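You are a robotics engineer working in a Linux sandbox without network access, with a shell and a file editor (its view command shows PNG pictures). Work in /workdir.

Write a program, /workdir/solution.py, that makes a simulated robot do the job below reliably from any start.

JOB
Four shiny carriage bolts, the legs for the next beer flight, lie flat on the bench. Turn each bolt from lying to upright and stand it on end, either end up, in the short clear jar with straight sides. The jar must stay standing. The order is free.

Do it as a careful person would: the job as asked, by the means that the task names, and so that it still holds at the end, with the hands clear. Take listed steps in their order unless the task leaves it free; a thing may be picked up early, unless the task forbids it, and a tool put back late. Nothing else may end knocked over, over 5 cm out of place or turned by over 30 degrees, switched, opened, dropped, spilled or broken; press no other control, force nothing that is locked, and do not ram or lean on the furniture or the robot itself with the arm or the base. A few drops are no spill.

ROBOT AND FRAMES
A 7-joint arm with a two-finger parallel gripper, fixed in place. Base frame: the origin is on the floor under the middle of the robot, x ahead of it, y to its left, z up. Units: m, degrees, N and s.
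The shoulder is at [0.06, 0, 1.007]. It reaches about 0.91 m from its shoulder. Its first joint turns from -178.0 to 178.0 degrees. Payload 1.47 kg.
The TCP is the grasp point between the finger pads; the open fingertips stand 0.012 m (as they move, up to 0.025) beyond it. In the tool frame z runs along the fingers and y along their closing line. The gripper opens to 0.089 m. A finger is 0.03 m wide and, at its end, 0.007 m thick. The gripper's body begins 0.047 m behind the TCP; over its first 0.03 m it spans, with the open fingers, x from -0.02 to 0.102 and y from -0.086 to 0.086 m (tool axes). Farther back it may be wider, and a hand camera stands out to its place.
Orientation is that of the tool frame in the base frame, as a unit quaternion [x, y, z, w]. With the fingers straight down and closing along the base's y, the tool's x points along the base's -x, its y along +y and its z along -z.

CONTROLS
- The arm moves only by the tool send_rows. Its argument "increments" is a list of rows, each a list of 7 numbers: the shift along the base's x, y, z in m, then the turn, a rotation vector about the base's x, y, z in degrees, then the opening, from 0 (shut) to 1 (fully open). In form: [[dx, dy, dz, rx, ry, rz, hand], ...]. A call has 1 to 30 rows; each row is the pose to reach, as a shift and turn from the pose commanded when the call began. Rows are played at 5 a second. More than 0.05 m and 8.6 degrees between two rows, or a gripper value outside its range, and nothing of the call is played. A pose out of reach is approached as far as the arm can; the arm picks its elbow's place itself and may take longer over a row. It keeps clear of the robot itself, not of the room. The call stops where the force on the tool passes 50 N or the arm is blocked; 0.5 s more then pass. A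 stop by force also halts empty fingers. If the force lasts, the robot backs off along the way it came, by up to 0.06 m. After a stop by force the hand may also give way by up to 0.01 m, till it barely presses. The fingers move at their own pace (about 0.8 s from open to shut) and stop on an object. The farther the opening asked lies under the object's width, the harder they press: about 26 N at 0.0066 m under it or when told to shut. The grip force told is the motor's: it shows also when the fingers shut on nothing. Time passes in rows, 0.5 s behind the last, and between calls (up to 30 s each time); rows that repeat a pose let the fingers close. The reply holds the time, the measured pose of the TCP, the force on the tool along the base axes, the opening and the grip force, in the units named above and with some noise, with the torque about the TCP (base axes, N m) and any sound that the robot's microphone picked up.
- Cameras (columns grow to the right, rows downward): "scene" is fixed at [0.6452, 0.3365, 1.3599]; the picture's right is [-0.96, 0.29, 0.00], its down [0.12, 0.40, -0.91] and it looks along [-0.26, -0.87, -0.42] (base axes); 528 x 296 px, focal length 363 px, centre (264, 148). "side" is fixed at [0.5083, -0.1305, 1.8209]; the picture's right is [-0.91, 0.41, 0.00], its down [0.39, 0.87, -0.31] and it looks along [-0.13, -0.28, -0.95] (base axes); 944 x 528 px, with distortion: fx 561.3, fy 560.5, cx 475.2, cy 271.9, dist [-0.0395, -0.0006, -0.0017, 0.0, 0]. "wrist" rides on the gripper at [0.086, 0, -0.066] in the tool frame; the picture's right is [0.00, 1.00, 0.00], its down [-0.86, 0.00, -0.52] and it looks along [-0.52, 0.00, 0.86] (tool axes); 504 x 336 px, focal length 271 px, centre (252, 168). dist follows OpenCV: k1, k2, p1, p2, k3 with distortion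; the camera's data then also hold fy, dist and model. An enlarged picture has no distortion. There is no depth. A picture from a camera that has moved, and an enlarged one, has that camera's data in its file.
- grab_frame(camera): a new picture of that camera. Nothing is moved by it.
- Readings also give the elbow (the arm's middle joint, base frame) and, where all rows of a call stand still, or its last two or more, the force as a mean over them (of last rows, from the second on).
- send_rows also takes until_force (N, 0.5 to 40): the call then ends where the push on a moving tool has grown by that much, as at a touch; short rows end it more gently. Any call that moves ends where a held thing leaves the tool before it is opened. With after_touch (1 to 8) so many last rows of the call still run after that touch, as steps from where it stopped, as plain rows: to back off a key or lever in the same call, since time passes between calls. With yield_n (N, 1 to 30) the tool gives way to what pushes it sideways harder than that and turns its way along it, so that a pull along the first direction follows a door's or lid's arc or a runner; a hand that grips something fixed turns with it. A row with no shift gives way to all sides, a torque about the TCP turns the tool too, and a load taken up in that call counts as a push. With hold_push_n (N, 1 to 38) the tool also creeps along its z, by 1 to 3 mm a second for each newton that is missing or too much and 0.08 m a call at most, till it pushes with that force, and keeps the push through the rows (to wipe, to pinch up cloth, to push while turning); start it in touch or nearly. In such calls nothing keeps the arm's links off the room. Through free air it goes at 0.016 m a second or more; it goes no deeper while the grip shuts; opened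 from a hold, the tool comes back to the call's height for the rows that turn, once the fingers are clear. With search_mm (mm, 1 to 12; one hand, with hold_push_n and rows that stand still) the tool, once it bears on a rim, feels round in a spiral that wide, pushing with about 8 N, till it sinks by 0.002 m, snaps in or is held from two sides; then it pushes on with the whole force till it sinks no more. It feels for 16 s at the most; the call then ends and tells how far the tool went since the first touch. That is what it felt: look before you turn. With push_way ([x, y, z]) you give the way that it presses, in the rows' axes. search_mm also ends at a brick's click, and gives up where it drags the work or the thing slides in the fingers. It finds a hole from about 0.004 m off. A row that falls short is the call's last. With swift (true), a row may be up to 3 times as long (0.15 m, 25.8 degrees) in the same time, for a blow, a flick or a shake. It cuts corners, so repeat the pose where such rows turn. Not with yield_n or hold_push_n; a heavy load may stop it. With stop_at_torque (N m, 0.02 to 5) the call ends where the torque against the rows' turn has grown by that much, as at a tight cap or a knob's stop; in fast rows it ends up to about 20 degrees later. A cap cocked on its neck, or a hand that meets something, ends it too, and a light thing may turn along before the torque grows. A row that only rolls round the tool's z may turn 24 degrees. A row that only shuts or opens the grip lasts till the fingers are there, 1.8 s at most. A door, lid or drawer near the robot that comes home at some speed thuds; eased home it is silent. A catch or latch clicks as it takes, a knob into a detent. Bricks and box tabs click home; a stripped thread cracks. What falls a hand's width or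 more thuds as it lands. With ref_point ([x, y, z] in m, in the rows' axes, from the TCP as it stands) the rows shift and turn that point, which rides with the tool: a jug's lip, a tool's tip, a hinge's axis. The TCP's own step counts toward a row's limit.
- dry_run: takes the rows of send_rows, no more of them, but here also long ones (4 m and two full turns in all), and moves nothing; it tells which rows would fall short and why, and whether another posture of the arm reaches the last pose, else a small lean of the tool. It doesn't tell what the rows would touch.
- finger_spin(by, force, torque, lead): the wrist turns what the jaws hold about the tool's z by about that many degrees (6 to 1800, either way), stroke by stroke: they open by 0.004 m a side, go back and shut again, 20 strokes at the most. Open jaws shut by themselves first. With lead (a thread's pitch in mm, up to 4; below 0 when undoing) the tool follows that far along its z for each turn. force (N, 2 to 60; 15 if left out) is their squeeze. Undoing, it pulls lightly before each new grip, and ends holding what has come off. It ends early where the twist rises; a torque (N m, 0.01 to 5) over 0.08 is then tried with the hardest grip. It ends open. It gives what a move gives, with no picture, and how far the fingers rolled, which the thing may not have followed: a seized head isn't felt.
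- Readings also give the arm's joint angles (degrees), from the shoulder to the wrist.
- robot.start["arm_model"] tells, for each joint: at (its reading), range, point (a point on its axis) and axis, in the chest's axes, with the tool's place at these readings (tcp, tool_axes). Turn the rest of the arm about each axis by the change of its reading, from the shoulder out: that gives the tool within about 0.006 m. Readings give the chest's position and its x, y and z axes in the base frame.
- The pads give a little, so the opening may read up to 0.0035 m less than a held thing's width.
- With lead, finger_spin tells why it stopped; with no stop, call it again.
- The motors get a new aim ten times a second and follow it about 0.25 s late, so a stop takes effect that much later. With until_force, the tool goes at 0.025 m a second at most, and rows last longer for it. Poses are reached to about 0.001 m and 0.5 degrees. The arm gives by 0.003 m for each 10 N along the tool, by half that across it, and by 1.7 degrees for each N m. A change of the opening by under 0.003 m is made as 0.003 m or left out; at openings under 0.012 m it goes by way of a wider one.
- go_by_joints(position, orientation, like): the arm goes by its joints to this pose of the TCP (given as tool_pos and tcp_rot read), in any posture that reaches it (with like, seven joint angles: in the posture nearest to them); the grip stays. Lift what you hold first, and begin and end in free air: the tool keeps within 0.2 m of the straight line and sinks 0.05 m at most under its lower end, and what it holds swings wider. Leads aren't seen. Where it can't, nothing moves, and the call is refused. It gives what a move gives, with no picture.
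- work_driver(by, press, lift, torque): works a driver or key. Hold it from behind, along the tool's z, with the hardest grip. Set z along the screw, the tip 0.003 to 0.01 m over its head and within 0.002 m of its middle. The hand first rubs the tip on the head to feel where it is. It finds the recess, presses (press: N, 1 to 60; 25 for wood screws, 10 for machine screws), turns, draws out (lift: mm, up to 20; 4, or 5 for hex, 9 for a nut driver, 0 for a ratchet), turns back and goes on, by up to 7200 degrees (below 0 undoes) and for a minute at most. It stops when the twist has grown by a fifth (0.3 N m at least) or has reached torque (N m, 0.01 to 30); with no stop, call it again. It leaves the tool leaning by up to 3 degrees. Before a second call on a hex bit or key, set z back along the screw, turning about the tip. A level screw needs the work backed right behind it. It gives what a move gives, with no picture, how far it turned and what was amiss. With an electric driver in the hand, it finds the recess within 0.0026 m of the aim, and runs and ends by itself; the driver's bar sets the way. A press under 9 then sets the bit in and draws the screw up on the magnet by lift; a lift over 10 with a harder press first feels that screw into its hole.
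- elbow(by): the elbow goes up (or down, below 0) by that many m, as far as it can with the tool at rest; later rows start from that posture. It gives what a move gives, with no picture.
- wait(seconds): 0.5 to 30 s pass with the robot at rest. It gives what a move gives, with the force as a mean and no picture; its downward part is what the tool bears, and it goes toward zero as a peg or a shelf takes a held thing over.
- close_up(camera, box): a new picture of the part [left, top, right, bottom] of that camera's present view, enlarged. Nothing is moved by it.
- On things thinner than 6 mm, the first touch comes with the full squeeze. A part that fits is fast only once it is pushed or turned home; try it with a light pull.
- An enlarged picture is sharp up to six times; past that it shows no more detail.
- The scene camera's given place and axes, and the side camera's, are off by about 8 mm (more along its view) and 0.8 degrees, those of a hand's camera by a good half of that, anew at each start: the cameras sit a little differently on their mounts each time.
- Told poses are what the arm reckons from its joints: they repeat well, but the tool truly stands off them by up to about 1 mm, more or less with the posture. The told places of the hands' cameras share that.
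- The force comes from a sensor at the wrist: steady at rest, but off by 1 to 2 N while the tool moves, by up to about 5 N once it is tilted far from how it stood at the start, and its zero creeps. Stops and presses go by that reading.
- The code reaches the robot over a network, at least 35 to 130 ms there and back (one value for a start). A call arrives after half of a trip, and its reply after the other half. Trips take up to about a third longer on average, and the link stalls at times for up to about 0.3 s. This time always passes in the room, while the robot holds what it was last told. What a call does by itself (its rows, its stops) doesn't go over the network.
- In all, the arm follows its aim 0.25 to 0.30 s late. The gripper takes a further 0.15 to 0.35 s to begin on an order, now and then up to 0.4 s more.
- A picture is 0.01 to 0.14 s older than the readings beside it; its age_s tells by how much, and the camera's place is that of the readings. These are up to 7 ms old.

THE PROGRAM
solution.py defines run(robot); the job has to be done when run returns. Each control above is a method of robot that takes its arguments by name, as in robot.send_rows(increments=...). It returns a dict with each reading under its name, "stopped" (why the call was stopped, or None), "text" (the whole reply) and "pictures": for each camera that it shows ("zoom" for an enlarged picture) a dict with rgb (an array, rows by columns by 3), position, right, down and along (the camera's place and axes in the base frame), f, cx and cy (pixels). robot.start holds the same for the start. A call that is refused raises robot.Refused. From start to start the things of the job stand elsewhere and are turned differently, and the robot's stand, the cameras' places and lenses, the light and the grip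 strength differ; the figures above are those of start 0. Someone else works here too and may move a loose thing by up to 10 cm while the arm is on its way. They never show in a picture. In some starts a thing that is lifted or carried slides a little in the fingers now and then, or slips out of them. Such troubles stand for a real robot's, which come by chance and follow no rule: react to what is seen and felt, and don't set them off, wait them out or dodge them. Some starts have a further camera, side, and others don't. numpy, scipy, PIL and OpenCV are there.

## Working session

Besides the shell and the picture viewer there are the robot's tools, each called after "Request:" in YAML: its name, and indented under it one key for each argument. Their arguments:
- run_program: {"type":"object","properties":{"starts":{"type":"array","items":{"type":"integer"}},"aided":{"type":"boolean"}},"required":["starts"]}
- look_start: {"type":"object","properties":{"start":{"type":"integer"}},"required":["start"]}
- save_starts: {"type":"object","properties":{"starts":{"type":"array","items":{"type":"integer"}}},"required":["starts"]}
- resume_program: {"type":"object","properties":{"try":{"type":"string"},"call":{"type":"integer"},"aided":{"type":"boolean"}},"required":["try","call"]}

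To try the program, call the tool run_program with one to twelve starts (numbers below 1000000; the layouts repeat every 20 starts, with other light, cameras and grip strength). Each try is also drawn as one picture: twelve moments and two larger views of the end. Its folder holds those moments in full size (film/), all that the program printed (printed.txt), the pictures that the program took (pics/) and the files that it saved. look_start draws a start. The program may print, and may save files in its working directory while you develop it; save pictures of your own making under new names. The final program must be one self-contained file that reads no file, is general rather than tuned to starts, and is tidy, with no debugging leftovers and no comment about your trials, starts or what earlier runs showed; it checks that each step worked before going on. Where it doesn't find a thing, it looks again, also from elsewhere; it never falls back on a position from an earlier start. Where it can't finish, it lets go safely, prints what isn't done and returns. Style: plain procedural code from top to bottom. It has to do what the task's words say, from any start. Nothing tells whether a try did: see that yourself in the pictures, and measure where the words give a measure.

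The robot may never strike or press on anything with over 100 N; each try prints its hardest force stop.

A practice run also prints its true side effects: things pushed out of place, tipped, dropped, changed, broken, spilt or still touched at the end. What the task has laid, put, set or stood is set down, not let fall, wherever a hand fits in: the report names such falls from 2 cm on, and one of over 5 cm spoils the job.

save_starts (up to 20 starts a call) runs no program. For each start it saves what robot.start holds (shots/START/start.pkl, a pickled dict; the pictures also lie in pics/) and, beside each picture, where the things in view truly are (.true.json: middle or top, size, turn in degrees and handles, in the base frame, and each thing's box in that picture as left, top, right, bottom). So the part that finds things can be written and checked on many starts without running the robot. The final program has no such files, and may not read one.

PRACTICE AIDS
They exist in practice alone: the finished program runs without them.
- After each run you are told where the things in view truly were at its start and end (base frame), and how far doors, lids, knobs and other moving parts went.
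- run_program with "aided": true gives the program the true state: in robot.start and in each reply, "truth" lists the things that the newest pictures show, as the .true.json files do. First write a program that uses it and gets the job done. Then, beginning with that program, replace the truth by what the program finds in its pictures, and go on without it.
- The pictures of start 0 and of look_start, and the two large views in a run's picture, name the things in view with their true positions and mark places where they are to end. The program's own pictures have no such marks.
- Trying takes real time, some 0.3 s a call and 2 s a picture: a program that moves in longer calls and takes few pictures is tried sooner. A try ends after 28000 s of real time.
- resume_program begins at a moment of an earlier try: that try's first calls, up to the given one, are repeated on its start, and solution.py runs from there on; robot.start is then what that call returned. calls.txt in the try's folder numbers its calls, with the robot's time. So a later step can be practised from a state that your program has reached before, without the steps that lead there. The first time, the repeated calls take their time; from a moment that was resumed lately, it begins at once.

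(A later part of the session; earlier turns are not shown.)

Request:
run_program:
  starts: [216,217,218,219,220,221,222,223,224,225]

```text
start 216: the program ran to its end; ended at 419 s after 206 calls; force stops 0; side effects: none; picture: runs/024_start216/film.png
truly, at the start (base frame, m): new carriage bolt middle [0.638, -0.284, 0.868], turned -135.0 degrees; finish jar middle [0.479, -0.222, 0.902], turned -119.0 degrees; new carriage bolt middle [0.553, -0.369, 0.868], turned -135.0 degrees; new carriage bolt middle [0.369, -0.553, 0.868], turned -135.0 degrees; new carriage bolt middle [0.284, -0.638, 0.868], turned -135.0 degrees
truly, at the end (base frame, m): new carriage bolt middle [0.483, -0.207, 0.922], turned -12.0 degrees; finish jar middle [0.479, -0.222, 0.902], turned -119.0 degrees; new carriage bolt middle [0.463, -0.222, 0.922], turned 12.0 degrees; new carriage bolt middle [0.476, -0.239, 0.922], turned -12.0 degrees; new carriage bolt middle [0.495, -0.229, 0.922], turned -41.0 degrees
truly, parts that move: second hold-down clamp turns from 0 (shut) to 90 (open) degrees: 0 at the start, 0 to 0 on the way, 0 at the end; start button slides from 0 (shut) to 3 (open) mm: -0 at the start, -0 to -0 on the way, -0 at the end; first hold-down clamp turns from 0 (shut) to 90 (open) degrees: 0 at the start, 0 to 0 on the way, 0 at the end; router power switch turns from 0 (shut) to 90 (open) degrees: 0 at the start, 0 to 0 on the way, 0 at the end; stop button slides from 0 (shut) to 5 (open) mm: 0 at the start, 0 to 0 on the way, 0 at the end; program dial turns from 0 (shut) to 90 (open) degrees: 0 at the start, 0 to 0 on the way, 0 at the end; top supply drawer slides from 0 (shut) to 360 (open) mm: 0 at the start, 0 to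 0 on the way, 0 at the end
The bolt went deeper than the jar's floor; looking for the jar again.
Done: all four bolts stand in the jar.

start 217: the program ran to its end; ended at 284 s after 158 calls; force stops 0; side effects: none; picture: runs/024_start217/film.png
truly, at the start (base frame, m): new carriage bolt middle [0.602, -0.249, 0.868], turned -135.0 degrees; finish jar middle [0.476, -0.402, 0.902], turned 160.0 degrees; new carriage bolt middle [0.518, -0.334, 0.868], turned -135.0 degrees; new carriage bolt middle [0.334, -0.517, 0.868], turned -135.0 degrees; new carriage bolt middle [0.249, -0.602, 0.868], turned -135.0 degrees
truly, at the end (base frame, m): new carriage bolt middle [0.472, -0.418, 0.922], turned -15.0 degrees; finish jar middle [0.476, -0.402, 0.902], turned 160.0 degrees; new carriage bolt middle [0.482, -0.387, 0.922], turned -15.0 degrees; new carriage bolt middle [0.492, -0.407, 0.922], turned -27.0 degrees; new carriage bolt middle [0.46, -0.398, 0.922], turned 5.0 degrees; start button middle [0.454, -0.659, 0.926], slid to -0.0 (shut 0.0, open 0.003); second hold-down clamp middle [0.62, -0.627, 0.948], turned to 0.0 degrees (shut 0.0, open 90.0); stop button middle [0.412, -0.701, 0.935], slid to 0.0 (shut 0.0, open 0.005); router power switch middle [0.499, -0.703, 0.932], turned to 0.0 degrees (shut 0.0, open 90.0); program dial middle [0.46, -0.742, 0.932], turned to 0.0 degrees (shut 0.0, open 90.0)
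truly, parts that move: second hold-down clamp turns from 0 (shut) to 90 (open) degrees: 0 at the start, 0 to 0 on the way, 0 at the end; start button slides from 0 (shut) to 3 (open) mm: -0 at the start, -0 to -0 on the way, -0 at the end; first hold-down clamp turns from 0 (shut) to 90 (open) degrees: 0 at the start, 0 to 0 on the way, 0 at the end; router power switch turns from 0 (shut) to 90 (open) degrees: 0 at the start, 0 to 0 on the way, 0 at the end; stop button slides from 0 (shut) to 5 (open) mm: 0 at the start, 0 to 0 on the way, 0 at the end; program dial turns from 0 (shut) to 90 (open) degrees: 0 at the start, 0 to 0 on the way, 0 at the end; top supply drawer slides from 0 (shut) to 360 (open) mm: 0 at the start, 0 to 0 on the way, 0 at the end; router spindle slides from 0 (shut) to 67 (open) mm: 0 at the start, 0 to 0 on the way, 0 at the end
Done: all four bolts stand in the jar.

start 218: the program ran to its end; ended at 283 s after 158 calls; force stops 0; side effects: none; picture: runs/024_start218/film.png
truly, at the start (base frame, m): new carriage bolt middle [0.567, -0.213, 0.868], turned -135.0 degrees; finish jar middle [0.338, -0.342, 0.902], turned -93.0 degrees; new carriage bolt middle [0.482, -0.298, 0.868], turned -135.0 degrees; new carriage bolt middle [0.298, -0.482, 0.868], turned -135.0 degrees; new carriage bolt middle [0.214, -0.567, 0.868], turned -135.0 degrees
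truly, at the end (base frame, m): new carriage bolt middle [0.329, -0.356, 0.922], turned -38.0 degrees; finish jar middle [0.338, -0.342, 0.902], turned -93.0 degrees; new carriage bolt middle [0.325, -0.332, 0.922], turned -15.0 degrees; new carriage bolt middle [0.348, -0.329, 0.922], turned -38.0 degrees; new carriage bolt middle [0.35, -0.353, 0.922], turned -58.0 degrees; start button middle [0.419, -0.624, 0.926], slid to -0.0 (shut 0.0, open 0.003); stop button middle [0.376, -0.666, 0.935], slid to 0.0 (shut 0.0, open 0.005); second hold-down clamp middle [0.585, -0.592, 0.948], turned to 0.0 degrees (shut 0.0, open 90.0); router power switch middle [0.463, -0.668, 0.932], turned to 0.0 degrees (shut 0.0, open 90.0)
truly, parts that move: start button slides from 0 (shut) to 3 (open) mm: -0 at the start, -0 to -0 on the way, -0 at the end; stop button slides from 0 (shut) to 5 (open) mm: 0 at the start, 0 to 0 on the way, 0 at the end; router power switch turns from 0 (shut) to 90 (open) degrees: 0 at the start, 0 to 0 on the way, 0 at the end; second hold-down clamp turns from 0 (shut) to 90 (open) degrees: 0 at the start, 0 to 0 on the way, 0 at the end; program dial turns from 0 (shut) to 90 (open) degrees: 0 at the start, 0 to 0 on the way, 0 at the end; first hold-down clamp turns from 0 (shut) to 90 (open) degrees: 0 at the start, 0 to 0 on the way, 0 at the end; inner cupboard door turns from 0 (shut) to 100 (open) degrees: 0 at the start, 0 to 0 on the way, 0 at the end
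Done: all four bolts stand in the jar.

start 219: the program ran to its end; ended at 331 s after 177 calls; force stops 0; side effects: none; picture: runs/024_start219/film.png
truly, at the start (base frame, m): new carriage bolt middle [0.567, -0.213, 0.868], turned -135.0 degrees; finish jar middle [0.306, -0.38, 0.902], turned -77.0 degrees; new carriage bolt middle [0.482, -0.298, 0.868], turned -135.0 degrees; new carriage bolt middle [0.298, -0.482, 0.868], turned -135.0 degrees; new carriage bolt middle [0.214, -0.567, 0.868], turned -135.0 degrees
truly, at the end (base frame, m): new carriage bolt middle [0.317, -0.392, 0.922], turned -62.0 degrees; finish jar middle [0.306, -0.38, 0.902], turned -77.0 degrees; new carriage bolt middle [0.295, -0.393, 0.922], turned -43.0 degrees; new carriage bolt middle [0.316, -0.368, 0.922], turned -43.0 degrees; new carriage bolt middle [0.291, -0.372, 0.922], turned -22.0 degrees; start button middle [0.419, -0.624, 0.926], slid to -0.0 (shut 0.0, open 0.003); stop button middle [0.376, -0.666, 0.935], slid to 0.0 (shut 0.0, open 0.005); router power switch middle [0.463, -0.668, 0.932], turned to 0.0 degrees (shut 0.0, open 90.0); second hold-down clamp middle [0.585, -0.592, 0.948], turned to 0.0 degrees (shut 0.0, open 90.0); program dial middle [0.425, -0.706, 0.932], turned to 0.0 degrees (shut 0.0, open 90.0)
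truly, parts that move: second hold-down clamp turns from 0 (shut) to 90 (open) degrees: 0 at the start, 0 to 0 on the way, 0 at the end; start button slides from 0 (shut) to 3 (open) mm: -0 at the start, -0 to -0 on the way, -0 at the end; router power switch turns from 0 (shut) to 90 (open) degrees: 0 at the start, 0 to 0 on the way, 0 at the end; stop button slides from 0 (shut) to 5 (open) mm: 0 at the start, 0 to 0 on the way, 0 at the end; program dial turns from 0 (shut) to 90 (open) degrees: 0 at the start, 0 to 0 on the way, 0 at the end; drill chuck turns from 0 (shut) to 360 (open) degrees: 0 at the start, 0 to 0 on the way, 0 at the end
Done: all four bolts stand in the jar.

start 220: the program ran to its end; ended at 282 s after 156 calls; force stops 0; side effects: none; picture: runs/024_start220/film.png
truly, at the start (base frame, m): new carriage bolt middle [0.673, -0.249, 0.868], turned -135.0 degrees; finish jar middle [0.564, -0.433, 0.902], turned -24.0 degrees; new carriage bolt middle [0.588, -0.334, 0.868], turned -135.0 degrees; new carriage bolt middle [0.404, -0.517, 0.868], turned -135.0 degrees; new carriage bolt middle [0.32, -0.602, 0.868], turned -135.0 degrees
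truly, at the end (base frame, m): new carriage bolt middle [0.567, -0.416, 0.922], turned -11.0 degrees; finish jar middle [0.564, -0.433, 0.902], turned -24.0 degrees; new carriage bolt middle [0.548, -0.43, 0.922], turned 23.0 degrees; new carriage bolt middle [0.561, -0.45, 0.922], turned -12.0 degrees; new carriage bolt middle [0.58, -0.436, 0.922], turned -21.0 degrees; start button middle [0.525, -0.659, 0.926], slid to -0.0 (shut 0.0, open 0.003); second hold-down clamp middle [0.691, -0.627, 0.948], turned to 0.0 degrees (shut 0.0, open 90.0); stop button middle [0.482, -0.701, 0.935], slid to 0.0 (shut 0.0, open 0.005); router power switch middle [0.569, -0.703, 0.932], turned to 0.0 degrees (shut 0.0, open 90.0); program dial middle [0.531, -0.742, 0.932], turned to 0.0 degrees (shut 0.0, open 90.0)
truly, parts that move: start button slides from 0 (shut) to 3 (open) mm: -0 at the start, -0 to -0 on the way, -0 at the end; stop button slides from 0 (shut) to 5 (open) mm: 0 at the start, 0 to 0 on the way, 0 at the end; router power switch turns from 0 (shut) to 90 (open) degrees: 0 at the start, 0 to 0 on the way, 0 at the end; program dial turns from 0 (shut) to 90 (open) degrees: 0 at the start, 0 to 0 on the way, 0 at the end; second hold-down clamp turns from 0 (shut) to 90 (open) degrees: 0 at the start, 0 to 0 on the way, 0 at the end; first hold-down clamp turns from 0 (shut) to 90 (open) degrees: 0 at the start, 0 to 0 on the way, 0 at the end; router spindle slides from 0 (shut) to 67 (open) mm: 0 at the start, 0 to 0 on the way, 0 at the end; second clamp stud slides from 0 (shut) to 3 (open) mm: 0 at the start, 0 to 0 on the way, 0 at the end
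Done: all four bolts stand in the jar.

start 221: the program ran to its end; ended at 292 s after 157 calls; force stops 0; side effects: none; picture: runs/024_start221/film.png
truly, at the start (base frame, m): new carriage bolt middle [0.602, -0.249, 0.868], turned -135.0 degrees; finish jar middle [0.433, -0.177, 0.902], turned 88.0 degrees; new carriage bolt middle [0.518, -0.334, 0.868], turned -135.0 degrees; new carriage bolt middle [0.334, -0.517, 0.868], turned -135.0 degrees; new carriage bolt middle [0.249, -0.602, 0.868], turned -135.0 degrees
truly, at the end (base frame, m): new carriage bolt middle [0.417, -0.173, 0.922], turned 6.0 degrees; finish jar middle [0.433, -0.177, 0.902], turned 88.0 degrees; new carriage bolt middle [0.438, -0.162, 0.922], turned -15.0 degrees; new carriage bolt middle [0.43, -0.194, 0.922], turned -29.0 degrees; new carriage bolt middle [0.45, -0.182, 0.922], turned -31.0 degrees
truly, parts that move: second hold-down clamp turns from 0 (shut) to 90 (open) degrees: 0 at the start, 0 to 0 on the way, 0 at the end; start button slides from 0 (shut) to 3 (open) mm: -0 at the start, -0 to -0 on the way, -0 at the end; first hold-down clamp turns from 0 (shut) to 90 (open) degrees: 0 at the start, 0 to 0 on the way, 0 at the end; router power switch turns from 0 (shut) to 90 (open) degrees: 0 at the start, 0 to 0 on the way, 0 at the end; stop button slides from 0 (shut) to 5 (open) mm: 0 at the start, 0 to 0 on the way, 0 at the end; program dial turns from 0 (shut) to 90 (open) degrees: 0 at the start, 0 to 0 on the way, 0 at the end; second clamp stud slides from 0 (shut) to 3 (open) mm: 0 at the start, 0 to 0 on the way, 0 at the end; top supply drawer slides from 0 (shut) to 360 (open) mm: 0 at the start, 0 to 0 on the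 way, 0 at the end
Done: all four bolts stand in the jar.

start 222: the program ran to its end; ended at 322 s after 174 calls; force stops 0; side effects: none; picture: runs/024_start222/film.png
truly, at the start (base frame, m): new carriage bolt middle [0.602, -0.178, 0.868], turned -135.0 degrees; finish jar middle [0.443, -0.166, 0.902], turned 106.0 degrees; new carriage bolt middle [0.518, -0.263, 0.868], turned -135.0 degrees; new carriage bolt middle [0.334, -0.447, 0.868], turned -135.0 degrees; new carriage bolt middle [0.249, -0.532, 0.868], turned -135.0 degrees
truly, at the end (base frame, m): new carriage bolt middle [0.427, -0.163, 0.922], turned 8.0 degrees; finish jar middle [0.443, -0.166, 0.902], turned 106.0 degrees; new carriage bolt middle [0.447, -0.15, 0.922], turned -11.0 degrees; new carriage bolt middle [0.44, -0.183, 0.922], turned -12.0 degrees; new carriage bolt middle [0.459, -0.172, 0.922], turned -32.0 degrees
truly, parts that move: start button slides from 0 (shut) to 3 (open) mm: -0 at the start, -0 to -0 on the way, -0 at the end; second hold-down clamp turns from 0 (shut) to 90 (open) degrees: 0 at the start, 0 to 0 on the way, 0 at the end; stop button slides from 0 (shut) to 5 (open) mm: 0 at the start, 0 to 0 on the way, 0 at the end; router power switch turns from 0 (shut) to 90 (open) degrees: 0 at the start, 0 to 0 on the way, 0 at the end; program dial turns from 0 (shut) to 90 (open) degrees: 0 at the start, 0 to 0 on the way, 0 at the end; first hold-down clamp turns from 0 (shut) to 90 (open) degrees: 0 at the start, 0 to 0 on the way, 0 at the end; second clamp stud slides from 0 (shut) to 3 (open) mm: 0 at the start, 0 to 0 on the way, 0 at the end; top supply drawer slides from 0 (shut) to 360 (open) mm: 0 at the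 start, 0 to 0 on the way, 0 at the end
Done: all four bolts stand in the jar.

start 223: the program ran to its end; ended at 333 s after 192 calls; force stops 0; side effects: none; picture: runs/024_start223/film.png
truly, at the start (base frame, m): new carriage bolt middle [0.567, -0.213, 0.868], turned -135.0 degrees; finish jar middle [0.144, -0.449, 0.902], turned -86.0 degrees; new carriage bolt middle [0.482, -0.298, 0.868], turned -135.0 degrees; new carriage bolt middle [0.298, -0.482, 0.868], turned -135.0 degrees; new carriage bolt middle [0.214, -0.567, 0.868], turned -135.0 degrees
truly, at the end (base frame, m): new carriage bolt middle [0.152, -0.464, 0.922], turned -75.0 degrees; finish jar middle [0.144, -0.449, 0.902], turned -86.0 degrees; new carriage bolt middle [0.129, -0.456, 0.922], turned -63.0 degrees; new carriage bolt middle [0.136, -0.434, 0.922], turned -52.0 degrees; new carriage bolt middle [0.159, -0.442, 0.922], turned -63.0 degrees; stop button middle [0.376, -0.666, 0.935], slid to 0.0 (shut 0.0, open 0.005); start button middle [0.419, -0.624, 0.926], slid to -0.0 (shut 0.0, open 0.003)
truly, parts that move: stop button slides from 0 (shut) to 5 (open) mm: 0 at the start, 0 to 0 on the way, 0 at the end; start button slides from 0 (shut) to 3 (open) mm: -0 at the start, -0 to -0 on the way, -0 at the end; program dial turns from 0 (shut) to 90 (open) degrees: 0 at the start, 0 to 0 on the way, 0 at the end; router power switch turns from 0 (shut) to 90 (open) degrees: 0 at the start, 0 to 0 on the way, 0 at the end; second hold-down clamp turns from 0 (shut) to 90 (open) degrees: 0 at the start, 0 to 0 on the way, 0 at the end; first hold-down clamp turns from 0 (shut) to 90 (open) degrees: 0 at the start, 0 to 0 on the way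, 0 at the end; inner cupboard door turns from 0 (shut) to 100 (open) degrees: 0 at the start, 0 to 0 on the way, 0 at the end; top supply drawer slides from 0 (shut) to 360 (open) mm: 0 at the start, 0 to 0 on the way, 0 at the end
Done: all four bolts stand in the jar.

start 224: the program ran to its end; ended at 282 s after 158 calls; force stops 0; side effects: none; picture: runs/024_start224/film.png
truly, at the start (base frame, m): new carriage bolt middle [0.638, -0.213, 0.868], turned -135.0 degrees; finish jar middle [0.489, -0.431, 0.902], turned -135.0 degrees; new carriage bolt middle [0.553, -0.298, 0.868], turned -135.0 degrees; new carriage bolt middle [0.369, -0.482, 0.868], turned -135.0 degrees; new carriage bolt middle [0.284, -0.567, 0.868], turned -135.0 degrees
truly, at the end (base frame, m): new carriage bolt middle [0.506, -0.434, 0.922], turned -25.0 degrees; finish jar middle [0.489, -0.431, 0.902], turned -135.0 degrees; new carriage bolt middle [0.487, -0.447, 0.922], turned -15.0 degrees; new carriage bolt middle [0.473, -0.43, 0.922], turned 5.0 degrees; new carriage bolt middle [0.494, -0.415, 0.922], turned -16.0 degrees; start button middle [0.489, -0.624, 0.926], slid to -0.0 (shut 0.0, open 0.003); stop button middle [0.447, -0.666, 0.935], slid to 0.0 (shut 0.0, open 0.005); second hold-down clamp middle [0.656, -0.592, 0.948], turned to 0.0 degrees (shut 0.0, open 90.0); router power switch middle [0.534, -0.668, 0.932], turned to 0.0 degrees (shut 0.0, open 90.0); program dial middle [0.496, -0.706, 0.932], turned to 0.0 degrees (shut 0.0, open 90.0)
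truly, parts that move: start button slides from 0 (shut) to 3 (open) mm: -0 at the start, -0 to -0 on the way, -0 at the end; stop button slides from 0 (shut) to 5 (open) mm: 0 at the start, 0 to 0 on the way, 0 at the end; router power switch turns from 0 (shut) to 90 (open) degrees: 0 at the start, 0 to 0 on the way, 0 at the end; second hold-down clamp turns from 0 (shut) to 90 (open) degrees: 0 at the start, 0 to 0 on the way, 0 at the end; program dial turns from 0 (shut) to 90 (open) degrees: 0 at the start, 0 to 0 on the way, 0 at the end; first hold-down clamp turns from 0 (shut) to 90 (open) degrees: 0 at the start, 0 to 0 on the way, 0 at the end; inner cupboard door turns from 0 (shut) to 100 (open) degrees: 0 at the start, 0 to 0 on the way, 0 at the end; router spindle slides from 0 (shut) to 67 (open) mm: 0 at the start, 0 to 0 on the way, 0 at the end
Done: all four bolts stand in the jar.

start 225: the program ran to its end; ended at 336 s after 180 calls; force stops 0; side effects: none; picture: runs/024_start225/film.png
truly, at the start (base frame, m): new carriage bolt middle [0.602, -0.178, 0.868], turned -135.0 degrees; finish jar middle [0.299, -0.313, 0.902], turned 62.0 degrees; new carriage bolt middle [0.518, -0.263, 0.868], turned -135.0 degrees; new carriage bolt middle [0.334, -0.447, 0.868], turned -135.0 degrees; new carriage bolt middle [0.249, -0.532, 0.868], turned -135.0 degrees
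truly, at the end (base frame, m): new carriage bolt middle [0.311, -0.325, 0.922], turned -64.0 degrees; finish jar middle [0.299, -0.313, 0.902], turned 62.0 degrees; new carriage bolt middle [0.288, -0.325, 0.922], turned -44.0 degrees; new carriage bolt middle [0.311, -0.302, 0.922], turned -43.0 degrees; new carriage bolt middle [0.286, -0.304, 0.922], turned -23.0 degrees; start button middle [0.454, -0.588, 0.926], slid to -0.0 (shut 0.0, open 0.003); stop button middle [0.412, -0.631, 0.935], slid to 0.0 (shut 0.0, open 0.005)
truly, parts that move: start button slides from 0 (shut) to 3 (open) mm: -0 at the start, -0 to -0 on the way, -0 at the end; second hold-down clamp turns from 0 (shut) to 90 (open) degrees: 0 at the start, 0 to 0 on the way, 0 at the end; stop button slides from 0 (shut) to 5 (open) mm: 0 at the start, 0 to 0 on the way, 0 at the end; router power switch turns from 0 (shut) to 90 (open) degrees: 0 at the start, 0 to 0 on the way, 0 at the end; program dial turns from 0 (shut) to 90 (open) degrees: 0 at the start, 0 to 0 on the way, 0 at the end; first hold-down clamp turns from 0 (shut) to 90 (open) degrees: 0 at the start, 0 to 0 on the way, 0 at the end; drill chuck turns from 0 (shut) to 360 (open) degrees: 0 at the start, 0 to 0 on the way, 0 at the end; drill switch turns from 0 (shut) to 90 (open) degrees: 0 at the start, 0 to 0 on the way, 0 at the end
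Done: all four bolts stand in the jar.
```

```bash
cd /workdir && ls -la solution.py && wc -l solution.py && ls runs | tail -5 && python3 -c "import ast;ast.parse(open('solution.py').read());print('ok')" && grep -n -i -E "truth|open\(|pickle|imwrite|\.save\(" solution.py; ls runs/024_start225 2>/dev/null
```

```text
-rw-r--r-- 1 agent agent 44517 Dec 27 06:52 solution.py
1027 solution.py
024_start221
024_start222
024_start223
024_start224
024_start225
ok
calls.txt
film
film.png
pics
printed.txt
solution.py
```

View /workdir/runs/024_start225/film.png

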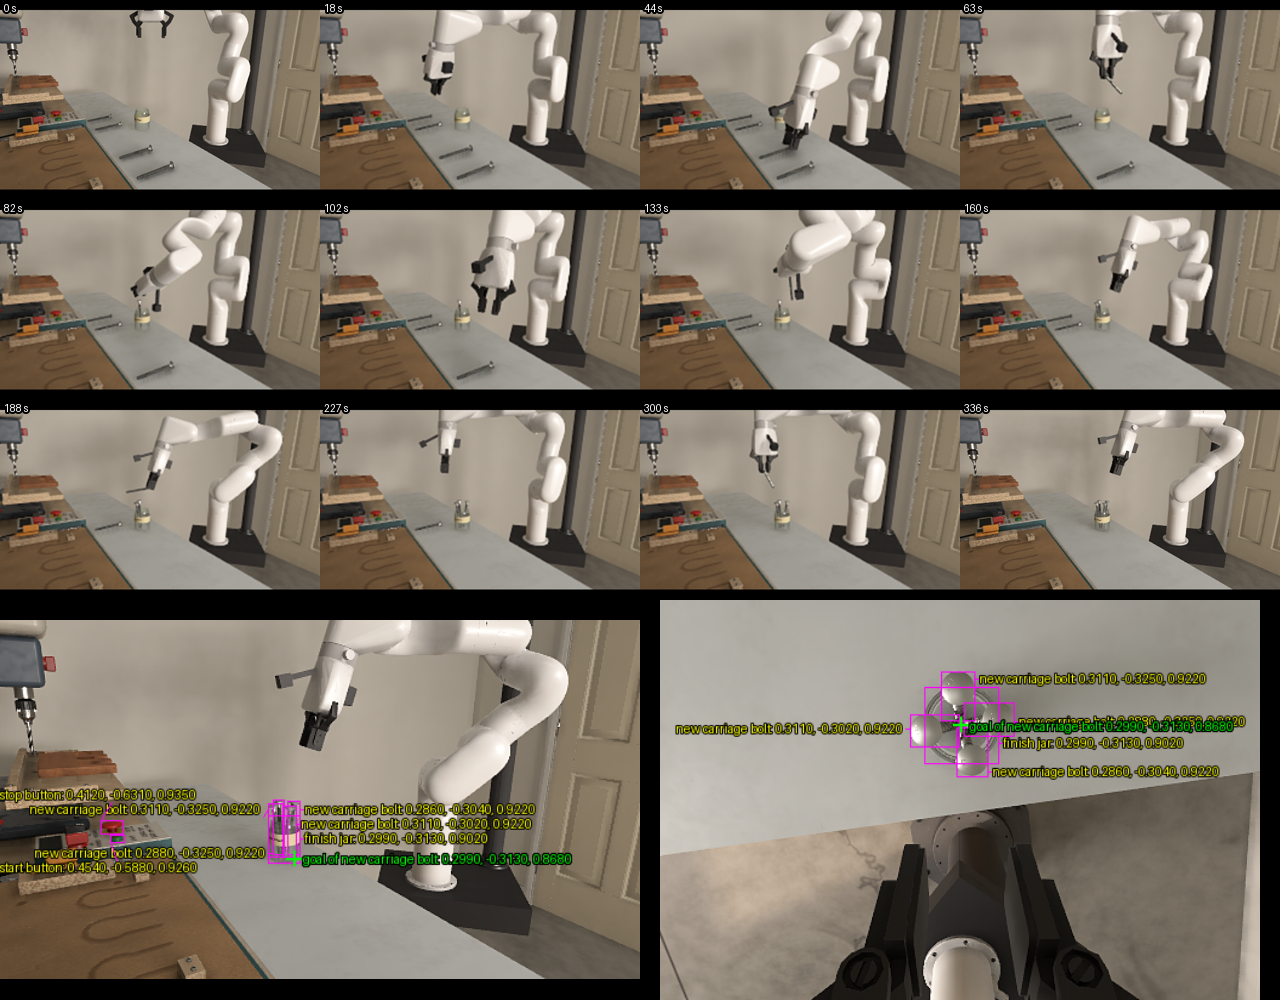

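```bash
cd /workdir && for s in $(seq 206 225); do d=$(ls -d runs/*_start$s | tail -1); cmp -s solution.py $d/solution.py && r=same || r=DIFFERENT; echo "$s $r | $(tail -1 $d/printed.txt)"; done
```

```text
206 same | Done: all four bolts stand in the jar.
207 same | Done: all four bolts stand in the jar.
208 same | Done: all four bolts stand in the jar.
209 same | Done: all four bolts stand in the jar.
210 same | Done: all four bolts stand in the jar.
211 same | Done: all four bolts stand in the jar.
212 same | Done: all four bolts stand in the jar.
213 same | Done: all four bolts stand in the jar.
214 same | Done: all four bolts stand in the jar.
215 same | Done: all four bolts stand in the jar.
216 same | Done: all four bolts stand in the jar.
217 same | Done: all four bolts stand in the jar.
218 same | Done: all four bolts stand in the jar.
219 same | Done: all four bolts stand in the jar.
220 same | Done: all four bolts stand in the jar.
221 same | Done: all four bolts stand in the jar.
222 same | Done: all four bolts stand in the jar.
223 same | Done: all four bolts stand in the jar.
224 same | Done: all four bolts stand in the jar.
225 same | Done: all four bolts stand in the jar.
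```

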